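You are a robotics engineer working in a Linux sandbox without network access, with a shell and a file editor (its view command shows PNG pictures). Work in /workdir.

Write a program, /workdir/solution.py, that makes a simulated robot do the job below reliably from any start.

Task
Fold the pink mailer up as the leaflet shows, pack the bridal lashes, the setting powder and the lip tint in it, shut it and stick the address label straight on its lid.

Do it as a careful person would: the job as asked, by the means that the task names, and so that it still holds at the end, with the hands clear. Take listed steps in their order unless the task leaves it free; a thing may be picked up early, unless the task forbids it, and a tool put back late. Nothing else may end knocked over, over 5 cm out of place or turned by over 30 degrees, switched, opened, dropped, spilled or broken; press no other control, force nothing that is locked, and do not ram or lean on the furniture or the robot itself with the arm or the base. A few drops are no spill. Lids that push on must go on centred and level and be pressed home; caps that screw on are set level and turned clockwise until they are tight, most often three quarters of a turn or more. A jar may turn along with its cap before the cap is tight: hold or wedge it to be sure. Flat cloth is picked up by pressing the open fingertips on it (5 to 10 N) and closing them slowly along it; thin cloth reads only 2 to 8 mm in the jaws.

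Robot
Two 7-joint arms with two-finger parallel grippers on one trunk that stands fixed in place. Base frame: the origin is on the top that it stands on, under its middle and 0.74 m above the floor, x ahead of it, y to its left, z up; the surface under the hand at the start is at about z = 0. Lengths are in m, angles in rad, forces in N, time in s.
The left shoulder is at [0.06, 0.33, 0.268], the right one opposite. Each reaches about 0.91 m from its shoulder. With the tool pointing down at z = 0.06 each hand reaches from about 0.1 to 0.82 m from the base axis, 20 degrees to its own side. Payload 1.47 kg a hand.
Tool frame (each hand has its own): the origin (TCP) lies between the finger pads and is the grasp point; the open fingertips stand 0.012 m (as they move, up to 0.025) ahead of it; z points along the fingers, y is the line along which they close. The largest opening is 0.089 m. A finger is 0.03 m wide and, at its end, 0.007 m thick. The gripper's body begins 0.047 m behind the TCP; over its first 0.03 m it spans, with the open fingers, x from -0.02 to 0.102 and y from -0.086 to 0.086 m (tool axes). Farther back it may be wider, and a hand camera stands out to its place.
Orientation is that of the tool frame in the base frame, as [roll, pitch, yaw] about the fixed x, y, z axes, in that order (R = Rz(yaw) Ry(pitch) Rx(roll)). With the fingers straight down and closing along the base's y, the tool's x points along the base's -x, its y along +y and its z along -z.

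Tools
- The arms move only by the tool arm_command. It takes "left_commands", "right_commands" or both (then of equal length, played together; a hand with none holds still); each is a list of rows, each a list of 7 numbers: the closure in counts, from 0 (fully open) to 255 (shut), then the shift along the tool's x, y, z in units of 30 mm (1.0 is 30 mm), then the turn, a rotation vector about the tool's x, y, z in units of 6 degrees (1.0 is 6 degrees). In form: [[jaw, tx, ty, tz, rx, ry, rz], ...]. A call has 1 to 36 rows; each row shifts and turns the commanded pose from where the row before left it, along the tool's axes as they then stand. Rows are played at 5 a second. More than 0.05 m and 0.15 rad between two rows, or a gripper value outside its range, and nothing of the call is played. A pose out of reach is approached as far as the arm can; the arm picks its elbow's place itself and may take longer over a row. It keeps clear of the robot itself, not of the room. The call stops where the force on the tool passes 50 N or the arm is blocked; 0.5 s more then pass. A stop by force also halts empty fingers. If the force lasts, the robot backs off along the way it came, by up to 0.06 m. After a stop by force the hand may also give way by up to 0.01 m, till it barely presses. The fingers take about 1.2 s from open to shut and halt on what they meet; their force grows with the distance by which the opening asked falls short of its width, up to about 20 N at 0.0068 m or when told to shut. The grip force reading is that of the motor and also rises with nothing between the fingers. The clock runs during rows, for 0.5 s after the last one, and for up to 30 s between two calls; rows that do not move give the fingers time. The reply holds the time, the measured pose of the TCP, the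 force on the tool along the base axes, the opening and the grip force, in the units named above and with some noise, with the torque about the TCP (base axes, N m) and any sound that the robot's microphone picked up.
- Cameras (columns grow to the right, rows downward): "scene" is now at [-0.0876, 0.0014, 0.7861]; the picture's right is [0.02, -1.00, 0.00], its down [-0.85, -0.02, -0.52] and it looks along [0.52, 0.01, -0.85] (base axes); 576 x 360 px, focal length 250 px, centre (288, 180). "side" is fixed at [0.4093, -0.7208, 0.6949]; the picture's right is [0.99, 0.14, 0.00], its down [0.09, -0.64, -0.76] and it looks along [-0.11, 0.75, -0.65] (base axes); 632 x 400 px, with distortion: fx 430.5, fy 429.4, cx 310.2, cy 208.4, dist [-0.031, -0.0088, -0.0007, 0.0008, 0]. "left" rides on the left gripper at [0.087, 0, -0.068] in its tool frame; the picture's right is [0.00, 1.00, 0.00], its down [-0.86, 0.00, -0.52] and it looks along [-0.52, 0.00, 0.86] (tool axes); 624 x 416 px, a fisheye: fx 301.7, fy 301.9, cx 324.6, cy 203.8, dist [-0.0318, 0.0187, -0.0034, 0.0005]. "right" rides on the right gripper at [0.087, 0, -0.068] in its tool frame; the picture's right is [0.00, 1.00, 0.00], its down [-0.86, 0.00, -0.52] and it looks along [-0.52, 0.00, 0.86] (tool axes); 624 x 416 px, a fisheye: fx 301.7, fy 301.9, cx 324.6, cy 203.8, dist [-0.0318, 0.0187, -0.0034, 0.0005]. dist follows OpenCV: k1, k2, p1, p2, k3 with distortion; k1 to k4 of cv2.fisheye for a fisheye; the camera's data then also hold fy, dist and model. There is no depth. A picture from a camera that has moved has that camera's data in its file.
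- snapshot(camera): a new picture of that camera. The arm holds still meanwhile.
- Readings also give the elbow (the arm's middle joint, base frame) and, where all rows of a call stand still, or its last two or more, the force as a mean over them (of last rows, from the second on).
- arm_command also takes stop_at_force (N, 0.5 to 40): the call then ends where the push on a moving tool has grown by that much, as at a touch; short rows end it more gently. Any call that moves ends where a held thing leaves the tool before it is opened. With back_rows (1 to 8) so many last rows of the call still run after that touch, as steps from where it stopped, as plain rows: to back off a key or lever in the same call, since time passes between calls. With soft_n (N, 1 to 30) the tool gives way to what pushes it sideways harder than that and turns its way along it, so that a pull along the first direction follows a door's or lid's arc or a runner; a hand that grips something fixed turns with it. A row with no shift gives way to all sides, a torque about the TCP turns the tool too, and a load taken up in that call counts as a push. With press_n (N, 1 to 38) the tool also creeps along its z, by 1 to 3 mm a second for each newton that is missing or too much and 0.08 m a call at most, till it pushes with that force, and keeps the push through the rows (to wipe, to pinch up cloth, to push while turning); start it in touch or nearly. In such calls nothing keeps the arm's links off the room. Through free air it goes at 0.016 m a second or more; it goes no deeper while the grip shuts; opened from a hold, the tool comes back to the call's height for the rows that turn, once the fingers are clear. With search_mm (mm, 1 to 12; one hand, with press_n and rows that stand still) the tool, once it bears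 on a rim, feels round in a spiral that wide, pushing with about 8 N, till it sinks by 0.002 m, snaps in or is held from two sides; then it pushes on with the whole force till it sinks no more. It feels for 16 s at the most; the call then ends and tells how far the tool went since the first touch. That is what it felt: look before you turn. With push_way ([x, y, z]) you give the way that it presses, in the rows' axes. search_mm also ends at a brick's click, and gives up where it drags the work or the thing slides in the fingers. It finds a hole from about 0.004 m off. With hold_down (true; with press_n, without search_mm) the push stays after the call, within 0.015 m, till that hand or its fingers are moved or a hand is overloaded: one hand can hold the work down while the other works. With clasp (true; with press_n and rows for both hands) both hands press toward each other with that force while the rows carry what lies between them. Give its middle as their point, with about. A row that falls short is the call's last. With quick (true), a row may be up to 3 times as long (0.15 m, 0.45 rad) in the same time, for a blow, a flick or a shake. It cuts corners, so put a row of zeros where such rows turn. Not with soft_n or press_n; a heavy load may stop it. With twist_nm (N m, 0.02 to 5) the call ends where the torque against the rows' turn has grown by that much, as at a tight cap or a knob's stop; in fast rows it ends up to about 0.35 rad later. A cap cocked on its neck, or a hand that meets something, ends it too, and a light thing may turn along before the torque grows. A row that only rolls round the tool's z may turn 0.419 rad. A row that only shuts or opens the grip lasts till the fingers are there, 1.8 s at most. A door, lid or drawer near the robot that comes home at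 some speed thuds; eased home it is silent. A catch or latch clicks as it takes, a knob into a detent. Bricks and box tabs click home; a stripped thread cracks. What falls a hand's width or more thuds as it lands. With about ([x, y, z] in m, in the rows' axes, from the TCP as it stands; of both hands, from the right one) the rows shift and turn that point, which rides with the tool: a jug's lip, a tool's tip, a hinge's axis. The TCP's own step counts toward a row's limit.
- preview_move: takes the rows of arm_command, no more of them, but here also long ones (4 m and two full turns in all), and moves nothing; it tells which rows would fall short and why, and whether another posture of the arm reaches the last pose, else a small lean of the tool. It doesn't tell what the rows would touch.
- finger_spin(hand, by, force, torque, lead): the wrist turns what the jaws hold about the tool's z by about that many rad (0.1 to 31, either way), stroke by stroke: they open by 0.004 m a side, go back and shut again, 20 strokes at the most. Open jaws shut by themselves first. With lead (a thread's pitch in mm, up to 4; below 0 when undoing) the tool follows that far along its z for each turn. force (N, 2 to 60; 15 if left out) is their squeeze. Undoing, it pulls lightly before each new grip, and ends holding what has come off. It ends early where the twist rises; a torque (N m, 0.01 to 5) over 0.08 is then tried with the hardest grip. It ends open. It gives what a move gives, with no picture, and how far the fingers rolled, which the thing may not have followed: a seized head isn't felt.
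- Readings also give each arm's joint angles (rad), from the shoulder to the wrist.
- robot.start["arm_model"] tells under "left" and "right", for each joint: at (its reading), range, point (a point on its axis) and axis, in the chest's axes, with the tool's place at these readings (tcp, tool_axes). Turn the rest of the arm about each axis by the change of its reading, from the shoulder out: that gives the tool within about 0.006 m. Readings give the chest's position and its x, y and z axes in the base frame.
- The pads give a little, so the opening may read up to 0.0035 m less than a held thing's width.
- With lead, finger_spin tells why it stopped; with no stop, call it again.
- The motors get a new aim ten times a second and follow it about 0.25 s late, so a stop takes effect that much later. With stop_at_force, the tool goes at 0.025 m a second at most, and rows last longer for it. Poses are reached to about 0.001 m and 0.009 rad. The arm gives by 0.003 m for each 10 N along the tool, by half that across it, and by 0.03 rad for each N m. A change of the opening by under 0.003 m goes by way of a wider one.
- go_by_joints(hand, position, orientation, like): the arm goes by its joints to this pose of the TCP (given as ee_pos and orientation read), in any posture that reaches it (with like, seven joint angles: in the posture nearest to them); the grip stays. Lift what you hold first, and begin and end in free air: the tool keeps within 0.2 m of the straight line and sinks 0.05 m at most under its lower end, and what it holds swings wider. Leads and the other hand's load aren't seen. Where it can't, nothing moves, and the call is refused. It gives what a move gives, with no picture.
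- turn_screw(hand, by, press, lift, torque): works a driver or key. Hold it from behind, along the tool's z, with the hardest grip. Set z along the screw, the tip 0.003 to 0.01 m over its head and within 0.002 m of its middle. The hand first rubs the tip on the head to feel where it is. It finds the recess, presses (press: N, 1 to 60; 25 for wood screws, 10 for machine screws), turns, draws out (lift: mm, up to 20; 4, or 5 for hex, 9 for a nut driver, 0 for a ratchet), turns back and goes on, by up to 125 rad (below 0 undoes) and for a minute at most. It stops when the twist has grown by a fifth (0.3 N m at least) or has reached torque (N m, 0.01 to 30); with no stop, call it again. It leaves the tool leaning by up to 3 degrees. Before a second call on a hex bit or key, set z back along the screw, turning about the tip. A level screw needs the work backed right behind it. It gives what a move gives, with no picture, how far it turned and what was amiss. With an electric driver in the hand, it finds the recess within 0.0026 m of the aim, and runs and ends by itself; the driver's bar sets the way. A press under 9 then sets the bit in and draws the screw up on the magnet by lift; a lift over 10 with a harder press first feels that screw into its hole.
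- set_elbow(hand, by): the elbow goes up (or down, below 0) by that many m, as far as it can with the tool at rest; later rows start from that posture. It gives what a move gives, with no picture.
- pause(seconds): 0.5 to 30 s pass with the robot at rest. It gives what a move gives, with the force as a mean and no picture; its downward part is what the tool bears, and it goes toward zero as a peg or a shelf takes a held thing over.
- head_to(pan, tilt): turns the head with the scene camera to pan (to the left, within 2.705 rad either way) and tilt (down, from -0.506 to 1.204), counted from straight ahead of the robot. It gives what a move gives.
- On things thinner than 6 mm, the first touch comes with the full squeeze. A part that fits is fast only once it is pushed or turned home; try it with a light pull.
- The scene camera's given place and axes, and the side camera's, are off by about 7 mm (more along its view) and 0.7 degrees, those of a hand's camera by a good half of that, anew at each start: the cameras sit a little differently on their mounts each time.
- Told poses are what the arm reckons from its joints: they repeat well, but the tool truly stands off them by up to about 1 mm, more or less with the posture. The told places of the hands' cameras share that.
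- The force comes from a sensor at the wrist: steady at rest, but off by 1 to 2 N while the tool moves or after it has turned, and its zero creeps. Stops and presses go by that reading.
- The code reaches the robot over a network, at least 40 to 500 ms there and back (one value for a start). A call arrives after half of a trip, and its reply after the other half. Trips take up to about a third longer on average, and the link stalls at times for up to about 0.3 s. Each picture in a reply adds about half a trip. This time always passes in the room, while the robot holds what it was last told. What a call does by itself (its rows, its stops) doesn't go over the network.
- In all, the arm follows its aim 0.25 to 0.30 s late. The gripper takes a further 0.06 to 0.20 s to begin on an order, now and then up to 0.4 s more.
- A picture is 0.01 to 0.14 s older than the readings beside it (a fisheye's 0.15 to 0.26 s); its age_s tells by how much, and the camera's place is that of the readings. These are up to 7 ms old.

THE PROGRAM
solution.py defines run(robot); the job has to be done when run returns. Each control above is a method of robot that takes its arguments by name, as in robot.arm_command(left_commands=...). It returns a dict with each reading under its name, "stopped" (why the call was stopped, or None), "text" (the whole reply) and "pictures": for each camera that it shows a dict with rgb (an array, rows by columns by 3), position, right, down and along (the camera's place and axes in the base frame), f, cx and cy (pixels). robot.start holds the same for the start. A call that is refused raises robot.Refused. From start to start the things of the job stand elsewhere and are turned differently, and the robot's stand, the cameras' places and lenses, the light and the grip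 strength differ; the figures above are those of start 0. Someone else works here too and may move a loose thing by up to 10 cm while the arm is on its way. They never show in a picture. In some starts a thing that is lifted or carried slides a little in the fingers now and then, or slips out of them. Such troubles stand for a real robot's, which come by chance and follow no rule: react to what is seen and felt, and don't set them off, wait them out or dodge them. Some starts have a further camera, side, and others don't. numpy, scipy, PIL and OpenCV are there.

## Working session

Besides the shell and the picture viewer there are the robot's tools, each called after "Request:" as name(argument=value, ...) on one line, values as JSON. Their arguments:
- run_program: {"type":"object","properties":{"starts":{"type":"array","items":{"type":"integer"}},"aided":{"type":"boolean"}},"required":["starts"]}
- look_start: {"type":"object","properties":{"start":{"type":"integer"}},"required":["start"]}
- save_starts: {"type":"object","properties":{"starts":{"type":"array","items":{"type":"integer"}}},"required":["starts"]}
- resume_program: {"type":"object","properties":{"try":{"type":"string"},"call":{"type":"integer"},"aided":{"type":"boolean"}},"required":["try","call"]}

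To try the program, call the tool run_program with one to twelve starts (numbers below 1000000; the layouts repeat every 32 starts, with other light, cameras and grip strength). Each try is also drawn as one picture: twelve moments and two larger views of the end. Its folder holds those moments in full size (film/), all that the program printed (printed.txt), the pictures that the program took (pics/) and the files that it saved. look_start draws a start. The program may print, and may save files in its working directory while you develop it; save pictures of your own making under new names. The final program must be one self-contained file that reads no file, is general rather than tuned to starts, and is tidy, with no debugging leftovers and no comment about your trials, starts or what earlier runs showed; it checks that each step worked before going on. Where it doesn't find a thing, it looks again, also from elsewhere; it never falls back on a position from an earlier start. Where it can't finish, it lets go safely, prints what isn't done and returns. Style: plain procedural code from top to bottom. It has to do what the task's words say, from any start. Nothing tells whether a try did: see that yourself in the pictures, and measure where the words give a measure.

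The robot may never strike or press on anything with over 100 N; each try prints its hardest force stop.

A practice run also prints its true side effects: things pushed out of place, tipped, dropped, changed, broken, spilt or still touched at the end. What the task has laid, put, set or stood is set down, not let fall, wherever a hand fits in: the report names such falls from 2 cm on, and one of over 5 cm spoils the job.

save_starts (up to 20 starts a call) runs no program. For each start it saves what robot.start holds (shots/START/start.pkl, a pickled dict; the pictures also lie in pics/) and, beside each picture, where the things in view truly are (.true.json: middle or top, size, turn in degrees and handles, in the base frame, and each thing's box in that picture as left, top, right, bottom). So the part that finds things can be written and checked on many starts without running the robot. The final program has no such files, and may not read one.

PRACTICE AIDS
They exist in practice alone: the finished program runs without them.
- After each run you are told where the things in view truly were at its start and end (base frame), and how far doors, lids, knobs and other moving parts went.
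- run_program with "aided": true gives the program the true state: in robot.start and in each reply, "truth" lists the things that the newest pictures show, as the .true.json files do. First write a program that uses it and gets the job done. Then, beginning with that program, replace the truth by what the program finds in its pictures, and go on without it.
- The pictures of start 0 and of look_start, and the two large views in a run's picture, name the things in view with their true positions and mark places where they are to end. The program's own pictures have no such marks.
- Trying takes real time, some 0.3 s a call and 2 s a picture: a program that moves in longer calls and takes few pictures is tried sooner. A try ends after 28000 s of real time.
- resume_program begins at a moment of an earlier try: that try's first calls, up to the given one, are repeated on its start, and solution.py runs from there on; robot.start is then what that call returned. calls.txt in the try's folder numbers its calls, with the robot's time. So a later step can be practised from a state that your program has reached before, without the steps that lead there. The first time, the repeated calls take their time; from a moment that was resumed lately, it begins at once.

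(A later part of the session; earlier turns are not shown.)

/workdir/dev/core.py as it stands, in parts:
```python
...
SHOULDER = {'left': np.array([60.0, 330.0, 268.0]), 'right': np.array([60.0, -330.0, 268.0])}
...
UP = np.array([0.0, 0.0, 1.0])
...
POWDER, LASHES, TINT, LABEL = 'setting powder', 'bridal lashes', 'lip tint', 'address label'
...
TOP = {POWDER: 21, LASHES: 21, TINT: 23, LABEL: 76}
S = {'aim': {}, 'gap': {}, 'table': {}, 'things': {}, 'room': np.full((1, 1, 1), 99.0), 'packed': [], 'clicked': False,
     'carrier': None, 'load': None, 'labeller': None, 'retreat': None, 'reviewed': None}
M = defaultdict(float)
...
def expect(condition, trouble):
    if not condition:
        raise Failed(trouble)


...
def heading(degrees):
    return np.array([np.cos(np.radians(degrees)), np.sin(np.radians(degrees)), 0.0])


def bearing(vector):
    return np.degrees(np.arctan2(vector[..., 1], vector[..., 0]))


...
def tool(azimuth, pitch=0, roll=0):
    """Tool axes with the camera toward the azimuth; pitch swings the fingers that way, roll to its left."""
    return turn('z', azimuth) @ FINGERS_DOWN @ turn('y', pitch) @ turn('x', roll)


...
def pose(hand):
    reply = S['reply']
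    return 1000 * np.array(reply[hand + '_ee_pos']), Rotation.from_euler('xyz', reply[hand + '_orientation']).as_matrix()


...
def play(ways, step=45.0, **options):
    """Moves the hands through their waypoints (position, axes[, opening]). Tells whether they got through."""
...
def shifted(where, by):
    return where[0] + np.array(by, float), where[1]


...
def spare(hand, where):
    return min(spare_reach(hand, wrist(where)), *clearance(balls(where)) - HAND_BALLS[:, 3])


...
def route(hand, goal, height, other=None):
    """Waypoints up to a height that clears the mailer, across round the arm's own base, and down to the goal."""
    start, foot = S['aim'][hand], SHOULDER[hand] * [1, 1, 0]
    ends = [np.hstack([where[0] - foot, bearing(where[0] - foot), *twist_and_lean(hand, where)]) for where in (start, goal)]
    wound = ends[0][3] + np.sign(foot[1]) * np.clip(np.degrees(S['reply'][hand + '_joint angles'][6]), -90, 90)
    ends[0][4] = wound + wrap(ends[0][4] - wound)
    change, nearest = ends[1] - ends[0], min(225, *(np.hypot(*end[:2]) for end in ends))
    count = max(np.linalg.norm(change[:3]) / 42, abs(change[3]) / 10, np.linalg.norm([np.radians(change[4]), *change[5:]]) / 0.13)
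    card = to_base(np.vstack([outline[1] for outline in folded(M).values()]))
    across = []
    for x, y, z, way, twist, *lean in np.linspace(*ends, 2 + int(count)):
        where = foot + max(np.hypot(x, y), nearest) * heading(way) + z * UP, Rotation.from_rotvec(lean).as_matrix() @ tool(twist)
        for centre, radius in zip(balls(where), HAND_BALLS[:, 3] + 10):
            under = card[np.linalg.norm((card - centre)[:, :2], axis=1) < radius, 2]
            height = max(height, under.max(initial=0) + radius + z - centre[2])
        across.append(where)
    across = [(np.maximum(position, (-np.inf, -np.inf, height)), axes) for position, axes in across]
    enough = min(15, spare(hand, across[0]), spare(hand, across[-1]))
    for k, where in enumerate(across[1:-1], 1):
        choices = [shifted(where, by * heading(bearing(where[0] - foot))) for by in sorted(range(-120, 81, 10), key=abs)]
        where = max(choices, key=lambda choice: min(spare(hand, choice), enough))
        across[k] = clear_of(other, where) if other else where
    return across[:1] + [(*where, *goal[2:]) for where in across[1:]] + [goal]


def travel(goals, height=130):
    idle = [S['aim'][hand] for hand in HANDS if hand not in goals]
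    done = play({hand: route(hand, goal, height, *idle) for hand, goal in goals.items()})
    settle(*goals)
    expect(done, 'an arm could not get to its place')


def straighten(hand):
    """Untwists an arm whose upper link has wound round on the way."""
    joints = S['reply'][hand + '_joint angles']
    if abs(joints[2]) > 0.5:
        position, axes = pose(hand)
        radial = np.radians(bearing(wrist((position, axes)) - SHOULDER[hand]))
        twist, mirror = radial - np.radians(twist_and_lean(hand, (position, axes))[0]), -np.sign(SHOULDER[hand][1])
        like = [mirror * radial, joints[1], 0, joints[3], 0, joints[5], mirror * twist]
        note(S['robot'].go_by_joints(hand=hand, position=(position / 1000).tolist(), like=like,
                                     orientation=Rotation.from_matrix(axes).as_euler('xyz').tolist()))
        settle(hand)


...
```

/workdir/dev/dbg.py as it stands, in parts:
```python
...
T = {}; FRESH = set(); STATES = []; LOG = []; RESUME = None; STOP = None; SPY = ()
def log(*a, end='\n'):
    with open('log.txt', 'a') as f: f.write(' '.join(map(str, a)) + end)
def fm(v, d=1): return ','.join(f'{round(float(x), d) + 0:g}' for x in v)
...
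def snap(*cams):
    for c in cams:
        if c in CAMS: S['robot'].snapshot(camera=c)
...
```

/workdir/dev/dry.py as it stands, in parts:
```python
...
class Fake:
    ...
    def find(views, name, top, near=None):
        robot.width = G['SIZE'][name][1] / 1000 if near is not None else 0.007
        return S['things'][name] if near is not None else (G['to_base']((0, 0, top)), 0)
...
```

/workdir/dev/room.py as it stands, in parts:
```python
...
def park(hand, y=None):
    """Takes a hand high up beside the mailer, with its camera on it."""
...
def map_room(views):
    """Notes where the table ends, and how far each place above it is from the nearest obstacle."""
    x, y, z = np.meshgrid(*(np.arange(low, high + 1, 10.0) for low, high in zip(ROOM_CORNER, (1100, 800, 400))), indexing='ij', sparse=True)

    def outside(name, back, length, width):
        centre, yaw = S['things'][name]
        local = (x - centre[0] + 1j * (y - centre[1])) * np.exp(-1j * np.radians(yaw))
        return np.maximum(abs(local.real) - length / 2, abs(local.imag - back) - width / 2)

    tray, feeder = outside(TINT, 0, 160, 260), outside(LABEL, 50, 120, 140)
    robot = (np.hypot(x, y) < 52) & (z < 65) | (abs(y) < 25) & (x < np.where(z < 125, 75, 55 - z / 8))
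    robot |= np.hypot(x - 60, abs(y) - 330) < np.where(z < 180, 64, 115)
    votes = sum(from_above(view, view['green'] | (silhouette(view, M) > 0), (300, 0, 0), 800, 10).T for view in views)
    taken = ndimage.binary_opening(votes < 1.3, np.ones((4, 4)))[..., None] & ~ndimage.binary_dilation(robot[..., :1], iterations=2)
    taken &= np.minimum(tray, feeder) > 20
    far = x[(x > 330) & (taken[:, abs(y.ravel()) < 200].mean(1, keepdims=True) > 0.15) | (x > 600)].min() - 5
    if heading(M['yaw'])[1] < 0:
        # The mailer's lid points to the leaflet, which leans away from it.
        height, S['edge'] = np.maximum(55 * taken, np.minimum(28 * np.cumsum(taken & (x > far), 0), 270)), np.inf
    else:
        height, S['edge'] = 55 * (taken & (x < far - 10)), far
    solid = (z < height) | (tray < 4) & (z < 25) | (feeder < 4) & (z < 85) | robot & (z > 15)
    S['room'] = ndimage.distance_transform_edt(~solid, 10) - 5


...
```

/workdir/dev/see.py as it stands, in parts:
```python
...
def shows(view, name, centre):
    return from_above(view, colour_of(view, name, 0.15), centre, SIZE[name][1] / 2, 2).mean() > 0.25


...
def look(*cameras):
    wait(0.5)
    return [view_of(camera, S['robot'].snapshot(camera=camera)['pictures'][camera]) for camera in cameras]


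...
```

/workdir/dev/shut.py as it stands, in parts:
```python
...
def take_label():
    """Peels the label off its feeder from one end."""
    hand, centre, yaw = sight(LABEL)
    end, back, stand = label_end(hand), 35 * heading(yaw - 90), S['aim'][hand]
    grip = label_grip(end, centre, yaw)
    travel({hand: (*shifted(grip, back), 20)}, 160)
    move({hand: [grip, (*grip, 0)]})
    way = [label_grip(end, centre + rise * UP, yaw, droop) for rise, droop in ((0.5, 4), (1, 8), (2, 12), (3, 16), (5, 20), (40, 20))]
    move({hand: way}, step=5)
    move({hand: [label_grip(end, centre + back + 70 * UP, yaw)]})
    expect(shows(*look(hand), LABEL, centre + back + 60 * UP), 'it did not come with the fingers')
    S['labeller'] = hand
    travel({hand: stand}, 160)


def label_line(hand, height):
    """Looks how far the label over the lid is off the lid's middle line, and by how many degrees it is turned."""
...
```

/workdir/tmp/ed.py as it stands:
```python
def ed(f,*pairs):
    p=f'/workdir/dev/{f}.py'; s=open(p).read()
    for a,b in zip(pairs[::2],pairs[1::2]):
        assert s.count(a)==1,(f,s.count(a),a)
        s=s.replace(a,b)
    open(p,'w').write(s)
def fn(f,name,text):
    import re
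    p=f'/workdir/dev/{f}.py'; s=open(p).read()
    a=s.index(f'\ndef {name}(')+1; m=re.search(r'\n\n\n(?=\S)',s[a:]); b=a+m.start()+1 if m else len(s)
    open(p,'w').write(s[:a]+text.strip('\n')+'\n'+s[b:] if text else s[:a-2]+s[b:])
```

```bash
cd /workdir && cat > tmp/x1.py <<'EOF'
def joints(h): return fm(np.degrees(S['reply'][h + '_joint angles']), 0)
def twists():
    for hand, p, pitch, roll in (('left', (220, 30, 100), -20, 0), ('left', (300, -60, 100), -20, 10), ('left', (300, 100, 100), -5, -10)):
        p = np.array(p, float); r = bearing(p - SHOULDER[hand]); park('right', -200)
        travel({hand: (p, tool(r + 130, pitch, roll))}); straighten(hand)
        for a in (160, 180, 195, 210, 225, 150):
            ok = play({hand: [(p, tool(r + a, pitch, roll))]})
            log('  tw', a, ok, joints(hand), fm(pose(hand)[0] - p), f"t{S['reply']['time_s']:.1f}")
        park(hand); log('  parked', joints(hand))
def show():
    log('  after', joints('right'), T.get(LABEL)); snap('scene', 'side', 'right')
def plan():
    return [('take the label', take_label), ('show', show)] + [('twists', twists)] * int(M['y'] < 0)
EOF
python3 dev/mk.py extra=tmp/x1.py spy=take_label
```

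```text
(no output)
```

Request:
run_program(starts=[19,9,16], aided=true)

```text
start 19: the program ran to its end; ended at 112 s after 65 calls; force stops 0; side effects: none; picture: runs/089_start19/film.png
truly, at the start (base frame, m): pink mailer middle [0.111, 0.164, 0.002], turned -65.0 degrees; bridal lashes middle [0.013, 0.537, 0.013], turned -88.0 degrees; pink mailer inside top [0.115, 0.166, 0.003], turned -65.0 degrees; setting powder middle [0.169, 0.544, 0.013], turned -88.0 degrees; lip tint middle [0.091, 0.541, 0.014], turned -88.0 degrees; address label middle [0.039, -0.121, 0.076], turned -87.0 degrees; leaflet middle [0.537, 0.228, 0.133], turned -88.0 degrees; order tray middle [0.093, 0.541, 0.006], turned -88.0 degrees; pink mailer right lid wing middle [0.31, 0.14, 0.002], turned to 0.0 degrees (shut 90.0, open 0.0); pink mailer right back ear middle [0.236, 0.099, 0.002], turned to 0.0 degrees (shut 90.0, open 0.0); folded pyjama top middle [0.324, 0.772, 0.031], turned -90.0 degrees; folded pyjama top middle [0.321, 0.766, 0.01], turned -91.0 degrees; pink mailer right inner wall middle [0.198, -0.019, 0.002], turned to -0.0 degrees (shut 90.0, open 0.0); pink mailer right wall top middle [0.182, 0.014, 0.002], turned to -0.0 degrees (shut 90.0, open 0.0); pink mailer lid middle [0.265, 0.237, 0.002], turned to -0.0 degrees (shut 90.0, open 0.0); pink mailer tuck flap middle [0.338, 0.272, 0.002], turned to -0.0 degrees (shut 90.0, open 0.0)
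truly, at the end (base frame, m): pink mailer middle [0.111, 0.164, 0.002], turned -65.0 degrees; bridal lashes middle [0.013, 0.537, 0.013], turned -88.0 degrees; pink mailer inside top [0.115, 0.166, 0.003], turned -65.0 degrees; setting powder middle [0.169, 0.544, 0.013], turned -88.0 degrees; lip tint middle [0.091, 0.541, 0.014], turned -88.0 degrees; address label middle [0.039, -0.121, 0.076], turned -87.0 degrees; pink mailer right inner wall middle [0.198, -0.019, 0.002], turned to -0.0 degrees (shut 90.0, open 0.0); label feeder middle [0.1, -0.118, 0.038], turned -87.0 degrees; pink mailer left lid wing middle [0.219, 0.334, 0.002], turned to 0.0 degrees (shut 90.0, open 0.0); pink mailer right wall top middle [0.182, 0.014, 0.002], turned to -0.0 degrees (shut 90.0, open 0.0); pink mailer tuck flap middle [0.338, 0.272, 0.002], turned to -0.0 degrees (shut 90.0, open 0.0); pink mailer right outer wall middle [0.166, 0.049, 0.002], turned to -0.0 degrees (shut 90.0, open 0.0); pink mailer lid middle [0.265, 0.237, 0.002], turned to -0.0 degrees (shut 90.0, open 0.0); pink mailer right back ear middle [0.236, 0.099, 0.002], turned to 0.0 degrees (shut 90.0, open 0.0); pink mailer left back ear middle [0.139, 0.302, 0.002], turned to 0.0 degrees (shut 90.0, open 0.0); leaflet middle [0.537, 0.228, 0.133], turned -88.0 degrees
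truly, parts that move: pink mailer right lid wing turns from 90 (shut) to 0 (open) degrees: 0 at the start, 0 to 0 on the way, 0 at the end; pink mailer right back ear turns from 90 (shut) to 0 (open) degrees: 0 at the start, 0 to 0 on the way, 0 at the end; pink mailer right inner wall turns from 90 (shut) to 0 (open) degrees: -0 at the start, -0 to -0 on the way, -0 at the end; pink mailer right wall top turns from 90 (shut) to 0 (open) degrees: -0 at the start, -0 to -0 on the way, -0 at the end; pink mailer lid turns from 90 (shut) to 0 (open) degrees: -0 at the start, -0 to -0 on the way, -0 at the end; pink mailer tuck flap turns from 90 (shut) to 0 (open) degrees: -0 at the start, -0 to -0 on the way, -0 at the end; pink mailer left lid wing turns from 90 (shut) to 0 (open) degrees: 0 at the start, 0 to 0 on the way, 0 at the end; pink mailer left back ear turns from 90 (shut) to 0 (open) degrees: 0 at the start, 0 to 0 on the way, 0 at the end
Trying to take the label: an arm could not get to its place.
Trying to take the label: an arm could not get to its place.
Trying to take the label: an arm could not get to its place.
Not done: take the label, show.

start 9: the program ran to its end; ended at 152 s after 114 calls; force stops 0; side effects: gift label is still touched; picture: runs/089_start9/film.png
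truly, at the start (base frame, m): pink mailer middle [0.108, -0.166, 0.002], turned -79.0 degrees; bridal lashes middle [0.029, 0.188, 0.013], turned -90.0 degrees; pink mailer inside top [0.112, -0.165, 0.003], turned -79.0 degrees; setting powder middle [0.185, 0.188, 0.013], turned -90.0 degrees; lip tint middle [0.107, 0.188, 0.014], turned -90.0 degrees; address label middle [0.022, -0.465, 0.076], turned -110.0 degrees; leaflet middle [0.572, -0.113, 0.133], turned -100.0 degrees; pink mailer tuck flap middle [0.355, -0.118, 0.002], turned to -0.0 degrees (shut 90.0, open 0.0); pink mailer lid middle [0.276, -0.134, 0.002], turned to -0.0 degrees (shut 90.0, open 0.0); pink mailer left lid wing middle [0.255, -0.028, 0.002], turned to 0.0 degrees (shut 90.0, open 0.0); pink mailer right lid wing middle [0.296, -0.239, 0.002], turned to 0.0 degrees (shut 90.0, open 0.0); shorts middle [0.608, -0.531, 0.028], its own corners (two of the hem, then the upper outer ends) [[0.533, -0.538, 0.001], [0.624, -0.438, 0.002], [0.573, -0.481, 0.023], [0.708, -0.492, 0.001]], the middle of its top edge [0.669, -0.477, 0.017], 20% lying open; folded shorts middle [0.34, -0.748, 0.024], turned 0.0 degrees; pyjama top middle [0.629, 0.206, 0.035], its own corners (two of the hem, then the upper outer ends) [[0.653, 0.147, 0.001], [0.606, 0.197, 0.001], [0.639, 0.312, 0.001], [0.668, 0.231, 0.001]], the middle of its top edge [0.65, 0.222, 0.077], 17% lying open; folded shorts middle [0.34, -0.755, 0.008], turned 0.0 degrees; pink mailer back wall middle [0.193, -0.15, 0.002], turned to -0.0 degrees (shut 90.0, open 0.0)
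truly, at the end (base frame, m): pink mailer middle [0.108, -0.166, 0.002], turned -79.0 degrees; bridal lashes middle [0.029, 0.188, 0.013], turned -90.0 degrees; pink mailer inside top [0.112, -0.165, 0.003], turned -79.0 degrees; setting powder middle [0.185, 0.188, 0.013], turned -90.0 degrees; lip tint middle [0.107, 0.188, 0.014], turned -90.0 degrees; address label middle [0.3, -0.374, 0.219], turned 112.0 degrees; pink mailer left lid wing middle [0.255, -0.028, 0.002], turned to 0.0 degrees (shut 90.0, open 0.0); pink mailer right inner wall middle [0.147, -0.365, 0.002], turned to -0.0 degrees (shut 90.0, open 0.0); label feeder middle [0.08, -0.485, 0.038], turned -110.0 degrees; pink mailer right wall top middle [0.14, -0.329, 0.002], turned to -0.0 degrees (shut 90.0, open 0.0); pink mailer left back ear middle [0.17, -0.039, 0.002], turned to 0.0 degrees (shut 90.0, open 0.0); pink mailer right back ear middle [0.213, -0.261, 0.002], turned to 0.0 degrees (shut 90.0, open 0.0); pink mailer right lid wing middle [0.296, -0.239, 0.002], turned to 0.0 degrees (shut 90.0, open 0.0); pink mailer right outer wall middle [0.133, -0.292, 0.002], turned to -0.0 degrees (shut 90.0, open 0.0); order tray middle [0.109, 0.188, 0.006], turned -90.0 degrees; pink mailer left inner wall middle [0.07, 0.033, 0.002], turned to -0.0 degrees (shut 90.0, open 0.0)
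truly, parts that move: pink mailer tuck flap turns from 90 (shut) to 0 (open) degrees: -0 at the start, -0 to -0 on the way, -0 at the end; pink mailer lid turns from 90 (shut) to 0 (open) degrees: -0 at the start, -0 to -0 on the way, -0 at the end; pink mailer left lid wing turns from 90 (shut) to 0 (open) degrees: 0 at the start, 0 to 0 on the way, 0 at the end; pink mailer right lid wing turns from 90 (shut) to 0 (open) degrees: 0 at the start, 0 to 0 on the way, 0 at the end; pink mailer back wall turns from 90 (shut) to 0 (open) degrees: -0 at the start, -0 to -0 on the way, -0 at the end; pink mailer right back ear turns from 90 (shut) to 0 (open) degrees: 0 at the start, 0 to 0 on the way, 0 at the end; pink mailer right inner wall turns from 90 (shut) to 0 (open) degrees: -0 at the start, -0 to -0 on the way, -0 at the end; pink mailer right wall top turns from 90 (shut) to 0 (open) degrees: -0 at the start, -0 to -0 on the way, -0 at the end
Trying to take the label: it did not come with the fingers.
Trying to take the label: the address label was not found.
Trying to take the label: the address label was not found.
Not done: take the label, show, twists.

start 16: the program ran to its end; ended at 235 s after 127 calls; force stops 0; side effects: gift label is still touched; picture: runs/089_start16/film.png
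truly, at the start (base frame, m): pink mailer middle [0.13, 0.165, 0.002], turned -60.0 degrees; bridal lashes middle [0.025, 0.49, 0.013], turned -90.0 degrees; pink mailer inside top [0.133, 0.167, 0.003], turned -60.0 degrees; setting powder middle [0.181, 0.49, 0.013], turned -90.0 degrees; lip tint middle [0.103, 0.49, 0.014], turned -90.0 degrees; address label middle [0.091, -0.215, 0.076], turned -69.0 degrees; shorts middle [0.608, -0.231, 0.028], its own corners (two of the hem, then the upper outer ends) [[0.533, -0.239, 0.001], [0.623, -0.138, 0.002], [0.573, -0.181, 0.023], [0.707, -0.192, 0.001]], the middle of its top edge [0.669, -0.177, 0.017], 20% lying open; folded shorts middle [0.34, -0.448, 0.024], turned 0.0 degrees; folded shorts middle [0.34, -0.455, 0.008], turned 0.0 degrees; folded pyjama top middle [0.325, 0.722, 0.031], turned -90.0 degrees; folded pyjama top middle [0.322, 0.716, 0.01], turned -91.0 degrees; order tray middle [0.105, 0.49, 0.006], turned -90.0 degrees
truly, at the end (base frame, m): pink mailer middle [0.13, 0.165, 0.002], turned -60.0 degrees; bridal lashes middle [0.025, 0.49, 0.013], turned -90.0 degrees; pink mailer inside top [0.133, 0.167, 0.003], turned -60.0 degrees; setting powder middle [0.181, 0.49, 0.013], turned -90.0 degrees; lip tint middle [0.103, 0.49, 0.014], turned -90.0 degrees; address label middle [0.298, -0.047, 0.217], turned 119.0 degrees; pink mailer left lid wing middle [0.223, 0.343, 0.002], turned to 0.0 degrees (shut 90.0, open 0.0); pink mailer right inner wall middle [0.231, -0.01, 0.002], turned to -0.0 degrees (shut 90.0, open 0.0); label feeder middle [0.148, -0.192, 0.038], turned -69.0 degrees; pink mailer right wall top middle [0.213, 0.022, 0.002], turned to -0.0 degrees (shut 90.0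, open 0.0); pink mailer tuck flap middle [0.347, 0.291, 0.002], turned to -0.0 degrees (shut 90.0, open 0.0); pink mailer right outer wall middle [0.194, 0.055, 0.002], turned to -0.0 degrees (shut 90.0, open 0.0); pink mailer lid middle [0.277, 0.251, 0.002], turned to -0.0 degrees (shut 90.0, open 0.0); pink mailer left back ear middle [0.146, 0.305, 0.002], turned to 0.0 degrees (shut 90.0, open 0.0); order tray middle [0.105, 0.49, 0.006], turned -90.0 degrees; pink mailer right front ear middle [0.113, 0.026, 0.002], turned to -0.0 degrees (shut 90.0, open 0.0)
truly, parts that move: pink mailer tuck flap turns from 90 (shut) to 0 (open) degrees: -0 at the start, -0 to -0 on the way, -0 at the end; pink mailer left lid wing turns from 90 (shut) to 0 (open) degrees: 0 at the start, 0 to 0 on the way, 0 at the end; pink mailer lid turns from 90 (shut) to 0 (open) degrees: -0 at the start, -0 to -0 on the way, -0 at the end; pink mailer left back ear turns from 90 (shut) to 0 (open) degrees: 0 at the start, 0 to 0 on the way, 0 at the end; pink mailer back wall turns from 90 (shut) to 0 (open) degrees: -0 at the start, -0 to -0 on the way, -0 at the end; pink mailer right lid wing turns from 90 (shut) to 0 (open) degrees: 0 at the start, 0 to 0 on the way, 0 at the end; pink mailer left inner wall turns from 90 (shut) to 0 (open) degrees: -0 at the start, -0 to -0 on the way, -0 at the end; pink mailer right inner wall turns from 90 (shut) to 0 (open) degrees: -0 at the start, -0 to -0 on the way, -0 at the end
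Trying to take the label: it did not come with the fingers.
Trying to take the label: the address label was not found.
Trying to take the label: the address label was not found.
Not done: take the label, show.
```

```bash
cd /workdir; for s in 19 9 16; do echo == $s; head -19 runs/089_start$s/log.txt | tail -14 | cut -c1-250; done; cat tmp/j.py tmp/p.py
```

```text
== 19
# take the label t28.3
  travel:271 t38 L(-134,284,234)F(0,0,-1)o88.7 R(319,-73,165)F(0,1,0)o88.7  d=-0.3,-0.2,-0.3
  find addres None
  travel:271 t43 L(-134,284,234)F(0,0,-1)o88.7 R(318,-74,166)F(0,0,0)o88.7  d=-0.3,-0.2,-0.3
  find addres ('39,-120,273', '-0.1,0.6,-0.3,0')
   ! t48 right hand out of reach, approached as far as the arm can: row 9 (row 9: the arm would meet the robot's body; short by 0.008 m and 0.052 rad) travel:271 take_label:1242
  travel:271 t48 L(-134,284,234)F(0,0,-1)o88.7 R(239,-136,144)F(0,0,0)o20.4  d=-0.3,-0.2,-0.3
  FAIL an arm could not get to its place travel:273 take_label:1242
  at fail t48 L(-134,284,234)F(0,0,-1)o88.7 R(239,-136,144)F(0,0,0)o20.4  d=-0.3,-0.2,-0.3
   ! t51 right hand out of reach, approached as far as the arm can: row 1 (row 1: the arm would meet the robot's body; short by 0.007 m and 0.052 rad) withdraw:1300 <module>:74
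   ! t52 right hand out of reach, approached as far as the arm can: row 2 (row 2: the arm would meet the robot's body; short by 0.023 m and 0.0 rad) withdraw:1306 <module>:74
  travel:271 t62 L(-134,284,234)F(0,0,-1)o88.7 R(319,-71,165)F(1,0,0)o88.7  d=-0.3,-0.2,-0.3
  find addres None
  travel:271 t67 L(-134,284,234)F(0,0,-1)o88.7 R(317,-73,166)F(1,1,0)o88.7  d=-0.3,-0.2,-0.3
== 9
# take the label t23.5
  travel:271 t30 L(-222,248,235)F(0,0,1)o88.8 R(342,-153,165)F(0,0,0)o88.8  d=0.3,-1.1,-0.0
  find addres ('22,-466,252', '0.3,-1.1,1.6,0')
  travel:271 t40 L(-222,248,235)F(-1,-1,1)o88.8 R(219,-158,76)F(0,1,0)o20.5  d=0.3,-1.1,-0.0
  take_label:1243 t42 L(-222,248,235)F(0,-1,1)o88.8 R(234,-130,76)F(1,2,0)o0.5  d=0.3,-1.1,-0.0
  take_label:1245 t45 L(-222,248,235)F(0,0,1)o88.8 R(235,-130,121)F(0,1,0)o0.5  d=0.3,-1.1,-0.0
  take_label:1246 t46 L(-222,248,235)F(0,0,1)o88.8 R(217,-161,147)F(0,1,0)o0.5  d=0.3,-1.1,-0.0
  FAIL it did not come with the fingers take_label:1247 <module>:74
  at fail t48 L(-222,248,235)F(0,0,1)o88.8 R(217,-160,146)F(1,1,0)o0.5  d=0.3,-1.1,-0.0
  travel:271 t59 L(-222,248,235)F(0,-1,0)o88.8 R(342,-153,165)F(0,-1,0)o88.8  d=0.3,-1.1,-0.0
  find addres None
  travel:271 t63 L(-222,248,235)F(0,-1,1)o88.8 R(343,-151,165)F(0,-1,0)o88.8  d=0.3,-1.1,-0.0
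  find addres None
  travel:271 t67 L(-222,248,235)F(0,0,1)o88.8 R(340,-154,166)F(0,0,0)o88.8  d=0.3,-1.1,-0.0
== 16
# take the label t32.1
  travel:271 t42 L(-128,282,235)F(1,0,0)o88.7 R(309,-125,165)F(0,0,1)o88.7  d=1.3,-1,0.1
  find addres None
  travel:271 t50 L(-129,282,235)F(1,0,0)o88.7 R(308,-127,166)F(0,0,1)o88.7  d=1.3,-1,0.1
  find addres None
  travel:271 t58 L(-129,282,235)F(0,0,0)o88.7 R(311,-124,165)F(1,0,1)o88.7  d=1.3,-1,0.1
  find addres ('89,-214,291', '-2.2,1.4,-0.1,0')
  travel:271 t71 L(-129,281,235)F(0,0,0)o88.7 R(259,-261,77)F(0,0,2)o19.7  d=1.3,-1,0.1
  take_label:1243 t74 L(-129,281,235)F(0,0,0)o88.7 R(264,-227,76)F(0,0,3)o0.3  d=1.3,-1,0.1
  take_label:1245 t78 L(-129,281,235)F(0,0,0)o88.7 R(264,-226,121)F(0,0,2)o0.3  d=1.3,-1,0.1
  take_label:1246 t80 L(-129,281,235)F(0,0,0)o88.7 R(258,-261,146)F(0,0,2)o0.3  d=1.3,-1,0.1
  FAIL it did not come with the fingers take_label:1247 <module>:74
  at fail t83 L(-129,281,235)F(1,0,0)o88.7 R(258,-261,146)F(0,0,2)o0.3  d=1.3,-1,0.1
  travel:271 t98 L(-129,281,235)F(0,0,0)o88.7 R(308,-125,166)F(1,0,1)o88.7  d=1.3,-1,0.1
import sys,pickle,numpy as np
L=pickle.load(open(f'runs/{sys.argv[1]}/log.pkl','rb')); L=L[0] if isinstance(L,tuple) else L
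a,b=map(float,sys.argv[2:4])
f=lambda v,d=0:','.join(f'{round(float(x),d)+0:g}' for x in v)
for e in L:
    if a<=e['t']<=b and 'hand' in e: print(f"{e['t']:.0f}",e['hand'][0],' '.join(str(e['at']).split('<mod')[0].split()[:2]),'' if e['ok'] else 'STOP','tip',f(e.get('tip',[]),1),'F',f(e['F']),'q',f(np.degrees(e['q1'])),'o%.1f'%e.get('opening',0))
# p.py cols scale RUN:t0-t1:cams[:x0,y0,x1,y1] ...   montage of a run's pictures by time -> tmp/o.png
import sys,glob,os,cv2,numpy as np
def pics(run):
    ts=[float(l.split()[1]) for l in open(f'/workdir/runs/{run}/calls.txt') if l[0].isdigit() and 'snapshot' in l]
    fs=sorted((f for f in glob.glob(f'/workdir/runs/{run}/pics/*.png') if not os.path.basename(f).startswith('000_')),key=lambda f:int(os.path.basename(f).split('_')[0]))
    return list(zip(ts[-len(fs):],fs))
if __name__=='__main__':
    if os.path.exists('/workdir/tmp/o.png'): os.remove('/workdir/tmp/o.png')
    cols,sc=int(sys.argv[1]),float(sys.argv[2]); ims=[]
    for a in sys.argv[3:]:
        run,span,cams,*crop=a.split(':'); t0,t1=map(float,span.split('-'))
        for t,f in pics(run):
            cam=f.split('_')[-1][:-4]
            if t0<=t<=t1 and cam in cams:
                im=cv2.imread(f)
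                if crop: x0,y0,x1,y1=map(int,crop[0].split(',')); im=im[y0:y1,x0:x1]
                im=cv2.resize(im,None,fx=sc,fy=sc,interpolation=cv2.INTER_CUBIC if sc>1 else cv2.INTER_AREA)
                cv2.putText(im,f"{run.split('start')[1]} {t:.0f}s {os.path.basename(f)[:-4]}",(4,14),0,0.45,(0,255,255),1); ims.append(im)
    H=max(i.shape[0] for i in ims);W=max(i.shape[1] for i in ims); cols=min(cols,len(ims))
    M=np.zeros(((len(ims)+cols-1)//cols*H,cols*W,3),np.uint8)
    for k,i in enumerate(ims): M[k//cols*H:k//cols*H+i.shape[0],k%cols*W:k%cols*W+i.shape[1]]=i
    cv2.imwrite('/workdir/tmp/o.png',M); print(len(ims),M.shape)
```

```bash
cd /workdir && python3 tmp/p.py 3 0.7 089_start19:38-45:right 089_start19:47-48:side,scene 089_start9:46-49:right 089_start16:42-60:right 089_start16:80-84:right; python3 tmp/j.py 089_start19 36 49;  python3 tmp/j.py 089_start9 29 60; python3 tmp/j.py 089_start16 40 99
```

```text
6 (582, 1311, 3)
38 r travel:271 sight:1032  tip 319.4,-73.3,165 F 1,0,0 q 41,-69,12,171,14,70,-12 o88.7
43 r travel:271 sight:1032  tip 317.8,-74.3,165.8 F 0,0,0 q 50,-64,-1,169,5,70,-47 o88.7
48 r travel:271 take_label:1242 STOP tip 239.2,-135.5,144.3 F 0,0,0 q 111,-28,21,164,-34,77,52 o20.4
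30 r travel:271 sight:1032  tip 342.2,-152.9,165.1 F 0,0,0 q -64,-80,-29,170,-33,82,31 o88.8
40 r travel:271 take_label:1242  tip 219.2,-157.6,75.7 F 1,0,0 q -134,47,-41,137,31,109,67 o20.5
42 r take_label:1243  tip 234.3,-130.3,75.7 F 2,-1,0 q -129,45,-41,143,34,106,68 o0.5
45 r take_label:1245  tip 234.7,-130.3,120.7 F 1,0,0 q -120,38,-53,146,30,112,89 o0.5
46 r take_label:1246  tip 217.2,-160.6,146.5 F 1,0,0 q -126,33,-52,141,25,116,74 o0.5
49 r withdraw:1306  tip 201.1,-188.9,166.1 F 1,0,0 q -129,32,-53,136,22,120,75 o23.9
57 r travel:271 park:558  tip 274.2,109.2,233.5 F -1,0,0 q -54,-58,22,151,19,85,13 o88.8
59 r travel:271 sight:1032  tip 342.3,-152.6,164.7 F -1,0,0 q -92,-72,-7,172,-8,72,7 o88.8
42 r travel:271 sight:1032  tip 308.8,-124.6,164.7 F 0,0,1 q -85,82,149,169,-36,85,35 o88.7
50 r travel:271 sight:1032  tip 307.9,-126.7,165.5 F 0,0,1 q -60,103,136,165,-49,106,13 o88.7
58 r travel:271 sight:1032  tip 310.8,-124.3,165.2 F 0,-1,1 q -81,77,151,168,-36,86,79 o88.7
71 r travel:271 take_label:1242  tip 258.8,-260.9,77 F 0,0,2 q 118,47,45,144,-44,112,112 o19.7
74 r take_label:1243  tip 263.9,-226.8,75.5 F 0,0,3 q 113,44,44,149,-48,109,111 o0.3
78 r take_label:1245  tip 264.3,-226.2,120.7 F 0,0,2 q 112,30,50,154,-43,109,123 o0.3
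80 r take_label:1246  tip 257.7,-260.8,145.5 F 0,0,2 q 110,31,58,149,-38,116,102 o0.3
86 r withdraw:1306  tip 252.9,-290.3,165.9 F 0,0,2 q 112,29,61,145,-34,119,100 o24.1
94 r travel:271 park:558  tip 286.9,-2.7,232.7 F 0,0,1 q 61,-30,-10,140,-5,70,115 o88.7
98 r travel:271 sight:1032  tip 308.3,-125.3,165.5 F 0,0,1 q 83,-76,-23,171,-25,78,24 o88.7
```

View /workdir/tmp/o.png

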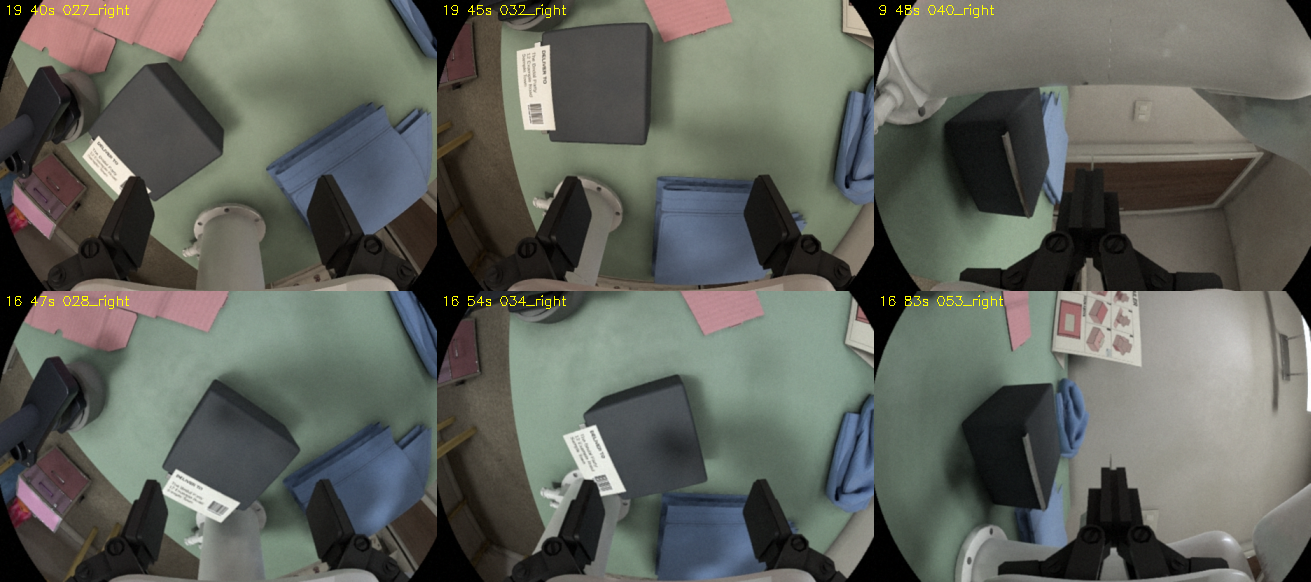

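```bash
cd /workdir && cat > tmp/e.py <<'EOF'
exec(open('tmp/ed.py').read())
ed('core', """    enough = min(15, spare(hand, across[0]), spare(hand, across[-1]))
""", "", """        choices = [shifted(where, by * heading(bearing(where[0] - foot))) for by in sorted(range(-120, 81, 10), key=abs)]
        where = max(choices, key=lambda choice: min(spare(hand, choice), enough))
""", """        out = heading(bearing(where[0] - foot))
        where = shifted(where, out * max(range(-120, 81, 10), key=lambda by: min(spare(hand, shifted(where, by * out)), 15) - abs(by) / 8))
""", "like = [mirror * radial, joints[1], 0,", "like = [mirror * radial, joints[1] * np.cos(joints[2]), 0,")
ed('room', "(x < np.where(z < 125, 75, 55 - z / 8))", "(x > -30 - z / 8) & (x < np.where(z < 125, 75, 55 - z / 8))")
ed('shut', """    expect(shows(*look(hand), LABEL, centre + back + 60 * UP), 'it did not come with the fingers')
    S['labeller'] = hand
    travel({hand: stand}, 160)
""", """    S['labeller'] = hand
    travel({hand: stand}, 160)
    left_behind = find(look(hand), LABEL, TOP[LABEL], centre)
    expect(not left_behind or np.linalg.norm(left_behind[0] - centre) > 25, 'it stayed on its feeder')
""")
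EOF
python3 tmp/e.py; python3 dev/mk.py extra=tmp/x1.py
```

```text
(no output)
```

Request:
run_program(starts=[19,11], aided=true)

```text
start 19: the program ran to its end; ended at 71 s after 36 calls; force stops 0; side effects: gift label is still touched; gift label does not stay where it was left; picture: runs/090_start19/film.png
truly, at the start (base frame, m): pink mailer middle [0.111, 0.164, 0.002], turned -65.0 degrees; bridal lashes middle [0.013, 0.537, 0.013], turned -88.0 degrees; pink mailer inside top [0.115, 0.166, 0.003], turned -65.0 degrees; setting powder middle [0.169, 0.544, 0.013], turned -88.0 degrees; lip tint middle [0.091, 0.541, 0.014], turned -88.0 degrees; address label middle [0.039, -0.121, 0.076], turned -87.0 degrees; leaflet middle [0.537, 0.228, 0.133], turned -88.0 degrees; order tray middle [0.093, 0.541, 0.006], turned -88.0 degrees; pink mailer right lid wing middle [0.31, 0.14, 0.002], turned to 0.0 degrees (shut 90.0, open 0.0); pink mailer right back ear middle [0.236, 0.099, 0.002], turned to 0.0 degrees (shut 90.0, open 0.0); folded pyjama top middle [0.324, 0.772, 0.031], turned -90.0 degrees; folded pyjama top middle [0.321, 0.766, 0.01], turned -91.0 degrees; pink mailer right inner wall middle [0.198, -0.019, 0.002], turned to -0.0 degrees (shut 90.0, open 0.0); pink mailer right wall top middle [0.182, 0.014, 0.002], turned to -0.0 degrees (shut 90.0, open 0.0); pink mailer lid middle [0.265, 0.237, 0.002], turned to -0.0 degrees (shut 90.0, open 0.0); pink mailer tuck flap middle [0.338, 0.272, 0.002], turned to -0.0 degrees (shut 90.0, open 0.0)
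truly, at the end (base frame, m): pink mailer middle [0.111, 0.164, 0.002], turned -65.0 degrees; bridal lashes middle [0.013, 0.537, 0.013], turned -88.0 degrees; pink mailer inside top [0.115, 0.166, 0.003], turned -65.0 degrees; setting powder middle [0.169, 0.544, 0.013], turned -88.0 degrees; lip tint middle [0.091, 0.541, 0.014], turned -88.0 degrees; address label middle [0.324, -0.035, 0.235], turned 32.0 degrees; pink mailer right inner wall middle [0.198, -0.019, 0.002], turned to -0.0 degrees (shut 90.0, open 0.0); label feeder middle [0.1, -0.118, 0.038], turned -87.0 degrees; pink mailer left lid wing middle [0.219, 0.334, 0.002], turned to 0.0 degrees (shut 90.0, open 0.0); pink mailer right wall top middle [0.182, 0.014, 0.002], turned to -0.0 degrees (shut 90.0, open 0.0); pink mailer tuck flap middle [0.338, 0.272, 0.002], turned to -0.0 degrees (shut 90.0, open 0.0); pink mailer right outer wall middle [0.166, 0.049, 0.002], turned to -0.0 degrees (shut 90.0, open 0.0); pink mailer lid middle [0.265, 0.237, 0.002], turned to -0.0 degrees (shut 90.0, open 0.0); pink mailer right back ear middle [0.236, 0.099, 0.002], turned to 0.0 degrees (shut 90.0, open 0.0); pink mailer left back ear middle [0.139, 0.302, 0.002], turned to 0.0 degrees (shut 90.0, open 0.0); leaflet middle [0.537, 0.228, 0.133], turned -88.0 degrees
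truly, parts that move: pink mailer right lid wing turns from 90 (shut) to 0 (open) degrees: 0 at the start, 0 to 0 on the way, 0 at the end; pink mailer right back ear turns from 90 (shut) to 0 (open) degrees: 0 at the start, 0 to 0 on the way, 0 at the end; pink mailer right inner wall turns from 90 (shut) to 0 (open) degrees: -0 at the start, -0 to -0 on the way, -0 at the end; pink mailer right wall top turns from 90 (shut) to 0 (open) degrees: -0 at the start, -0 to -0 on the way, -0 at the end; pink mailer lid turns from 90 (shut) to 0 (open) degrees: -0 at the start, -0 to -0 on the way, -0 at the end; pink mailer tuck flap turns from 90 (shut) to 0 (open) degrees: -0 at the start, -0 to -0 on the way, -0 at the end; pink mailer left lid wing turns from 90 (shut) to 0 (open) degrees: 0 at the start, 0 to 0 on the way, 0 at the end; pink mailer left back ear turns from 90 (shut) to 0 (open) degrees: 0 at the start, 0 to 0 on the way, 0 at the end
The mailer is folded, packed, shut and labelled.

start 11: the program ran to its end; ended at 126 s after 62 calls; force stops 0; side effects: gift label is still touched; picture: runs/090_start11/film.png
truly, at the start (base frame, m): pink mailer middle [0.076, -0.174, 0.002], turned -89.0 degrees; bridal lashes middle [0.025, 0.19, 0.013], turned -90.0 degrees; pink mailer inside top [0.08, -0.174, 0.003], turned -89.0 degrees; setting powder middle [0.181, 0.19, 0.013], turned -90.0 degrees; lip tint middle [0.103, 0.19, 0.014], turned -90.0 degrees; address label middle [-0.003, -0.468, 0.076], turned -106.0 degrees; leaflet middle [0.533, -0.137, 0.133], turned -85.0 degrees; pink mailer tuck flap middle [0.327, -0.169, 0.002], turned to -0.0 degrees (shut 90.0, open 0.0); pink mailer left lid wing middle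 [0.243, -0.063, 0.002], turned to 0.0 degrees (shut 90.0, open 0.0); pink mailer lid middle [0.246, -0.17, 0.002], turned to -0.0 degrees (shut 90.0, open 0.0); pink mailer right lid wing middle [0.248, -0.278, 0.002], turned to 0.0 degrees (shut 90.0, open 0.0); shorts middle [0.608, -0.531, 0.028], its own corners (two of the hem, then the upper outer ends) [[0.533, -0.539, 0.001], [0.623, -0.438, 0.002], [0.573, -0.481, 0.023], [0.707, -0.492, 0.001]], the middle of its top edge [0.669, -0.477, 0.017], 20% lying open; pink mailer left back ear middle [0.158, -0.059, 0.002], turned to 0.0 degrees (shut 90.0, open 0.0); pink mailer back wall middle [0.162, -0.172, 0.002], turned to -0.0 degrees (shut 90.0, open 0.0); pink mailer right back ear middle [0.162, -0.285, 0.002], turned to 0.0 degrees (shut 90.0, open 0.0); label feeder middle [0.056, -0.485, 0.038], turned -106.0 degrees
truly, at the end (base frame, m): pink mailer middle [0.076, -0.174, 0.002], turned -89.0 degrees; bridal lashes middle [0.025, 0.19, 0.013], turned -90.0 degrees; pink mailer inside top [0.08, -0.174, 0.003], turned -89.0 degrees; setting powder middle [0.181, 0.19, 0.013], turned -90.0 degrees; lip tint middle [0.103, 0.19, 0.014], turned -90.0 degrees; address label middle [0.29, -0.403, 0.22], turned 128.0 degrees; pink mailer left lid wing middle [0.243, -0.063, 0.002], turned to 0.0 degrees (shut 90.0, open 0.0); label feeder middle [0.056, -0.485, 0.038], turned -106.0 degrees; pink mailer right lid wing middle [0.248, -0.278, 0.002], turned to 0.0 degrees (shut 90.0, open 0.0); pink mailer left back ear middle [0.158, -0.059, 0.002], turned to 0.0 degrees (shut 90.0, open 0.0); pink mailer right back ear middle [0.162, -0.285, 0.002], turned to 0.0 degrees (shut 90.0, open 0.0); order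 tray middle [0.105, 0.19, 0.006], turned -90.0 degrees; pink mailer right inner wall middle [0.08, -0.377, 0.002], turned to -0.0 degrees (shut 90.0, open 0.0); pink mailer left inner wall middle [0.072, 0.029, 0.002], turned to -0.0 degrees (shut 90.0, open 0.0); pink mailer left wall top middle [0.072, -0.008, 0.002], turned to -0.0 degrees (shut 90.0, open 0.0); pink mailer left outer wall middle [0.073, -0.046, 0.002], turned to -0.0 degrees (shut 90.0, open 0.0)
truly, parts that move: pink mailer tuck flap turns from 90 (shut) to 0 (open) degrees: -0 at the start, -0 to -0 on the way, -0 at the end; pink mailer left lid wing turns from 90 (shut) to 0 (open) degrees: 0 at the start, 0 to 0 on the way, 0 at the end; pink mailer lid turns from 90 (shut) to 0 (open) degrees: -0 at the start, -0 to -0 on the way, -0 at the end; pink mailer right lid wing turns from 90 (shut) to 0 (open) degrees: 0 at the start, 0 to 0 on the way, 0 at the end; pink mailer left back ear turns from 90 (shut) to 0 (open) degrees: 0 at the start, 0 to 0 on the way, 0 at the end; pink mailer back wall turns from 90 (shut) to 0 (open) degrees: -0 at the start, -0 to -0 on the way, -0 at the end; pink mailer right back ear turns from 90 (shut) to 0 (open) degrees: 0 at the start, 0 to 0 on the way, 0 at the end; pink mailer right inner wall turns from 90 (shut) to 0 (open) degrees: -0 at the start, -0 to -0 on the way, -0 at the end
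The mailer is folded, packed, shut and labelled.
```

```bash
cd /workdir; for d in $(ls -d runs/* | tail -2); do echo == $d; tail -n +6 $d/log.txt | head -36 | cut -c1-220; done
```

```text
== runs/090_start11
# take the label t28.4
  find addres ('-2,-470,255', '1.4,-2.1,0.7,0')
  find addres None
# show t62.1
  after -111,-72,10,172,11,72,-10 {'name': 'address label', 'centre': [0.031, -0.487, 0.151], 'size': [0.089, 0.044, 0.0], 'yaw': 80.0, 'tilt': 90, 'foot_top_z': [0.125, 0.178]}
# twists t62.1
  tw 160 True 64,-21,-1,169,24,15,138 -0.7,0.1,0.5 t76.2
  tw 180 True 51,-22,17,170,21,12,166 -0.3,0.1,0.6 t77.6
  tw 195 True 30,-26,45,168,34,16,176 -0.5,-0.2,1 t78.9
  tw 210 True 10,-42,71,164,58,29,175 -0.6,-0.2,0.3 t80.3
   ! t81 left hand out of reach, approached as far as the arm can: row 1 (row 1: the arm would meet the robot's body; short by 0.0 m and 0.14 rad) twists:1459 <module>:74
  tw 225 False 10,-42,71,164,58,29,175 -0.5,-0.3,0.4 t81.4
  tw 150 True 23,-25,41,164,59,30,102 0,0.6,0 t83.9
  parked 48,-29,2,139,1,70,102
  tw 160 True 52,3,3,140,40,27,120 -0.1,0.7,-0.4 t92.3
  tw 180 True 54,2,4,145,37,16,144 -0.5,0.2,0 t93.8
  tw 195 True 56,1,4,148,25,9,171 0.3,0.8,0 t95.1
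  tw 210 True 149,37,-86,142,76,31,155 -0.4,0.2,-0.3 t98.1
  tw 225 True 151,46,-86,142,75,34,175 -0.3,0.5,-0.2 t99.4
  tw 150 True 128,24,-79,135,64,50,95 0,0.5,0 t102.4
  parked 37,-30,11,139,6,70,97
  tw 160 True 16,-22,35,162,8,29,160 -0.2,0.4,-0.3 t112.8
  tw 180 True 1,-25,52,159,15,34,176 -0.2,0,-0.6 t114.3
  tw 195 True -17,-37,71,155,35,44,175 -0.4,0.6,-0.1 t115.5
  tw 210 True -28,-58,79,150,54,61,175 -0.2,-0.5,-0.3 t117.0
   ! t118 left hand out of reach, approached as far as the arm can: row 1 (row 1: the arm would meet the robot's body; short by 0.0 m and 0.07 rad) twists:1459 <module>:74
  tw 225 False -30,-65,80,148,58,67,175 -0.1,-0.5,-0.3 t118.0
  tw 150 True -19,-51,73,158,60,49,111 0.4,0.8,0.3 t120.6
  parked 48,-29,2,139,1,70,101
# clear the hands t125.6
== runs/090_start19
# take the label t28.3
  find addres None
  find addres ('39,-120,273', '0,0.7,-0.1,0')
  find addres None
# show t61.7
  after 100,-82,-40,166,-39,86,-4 {'name': 'address label', 'centre': [0.183, -0.199, 0.153], 'size': [0.089, 0.044, 0.0], 'yaw': -85.0, 'tilt': 90, 'foot_top_z': [0.125, 0.18]}
# clear the hands t61.7
```

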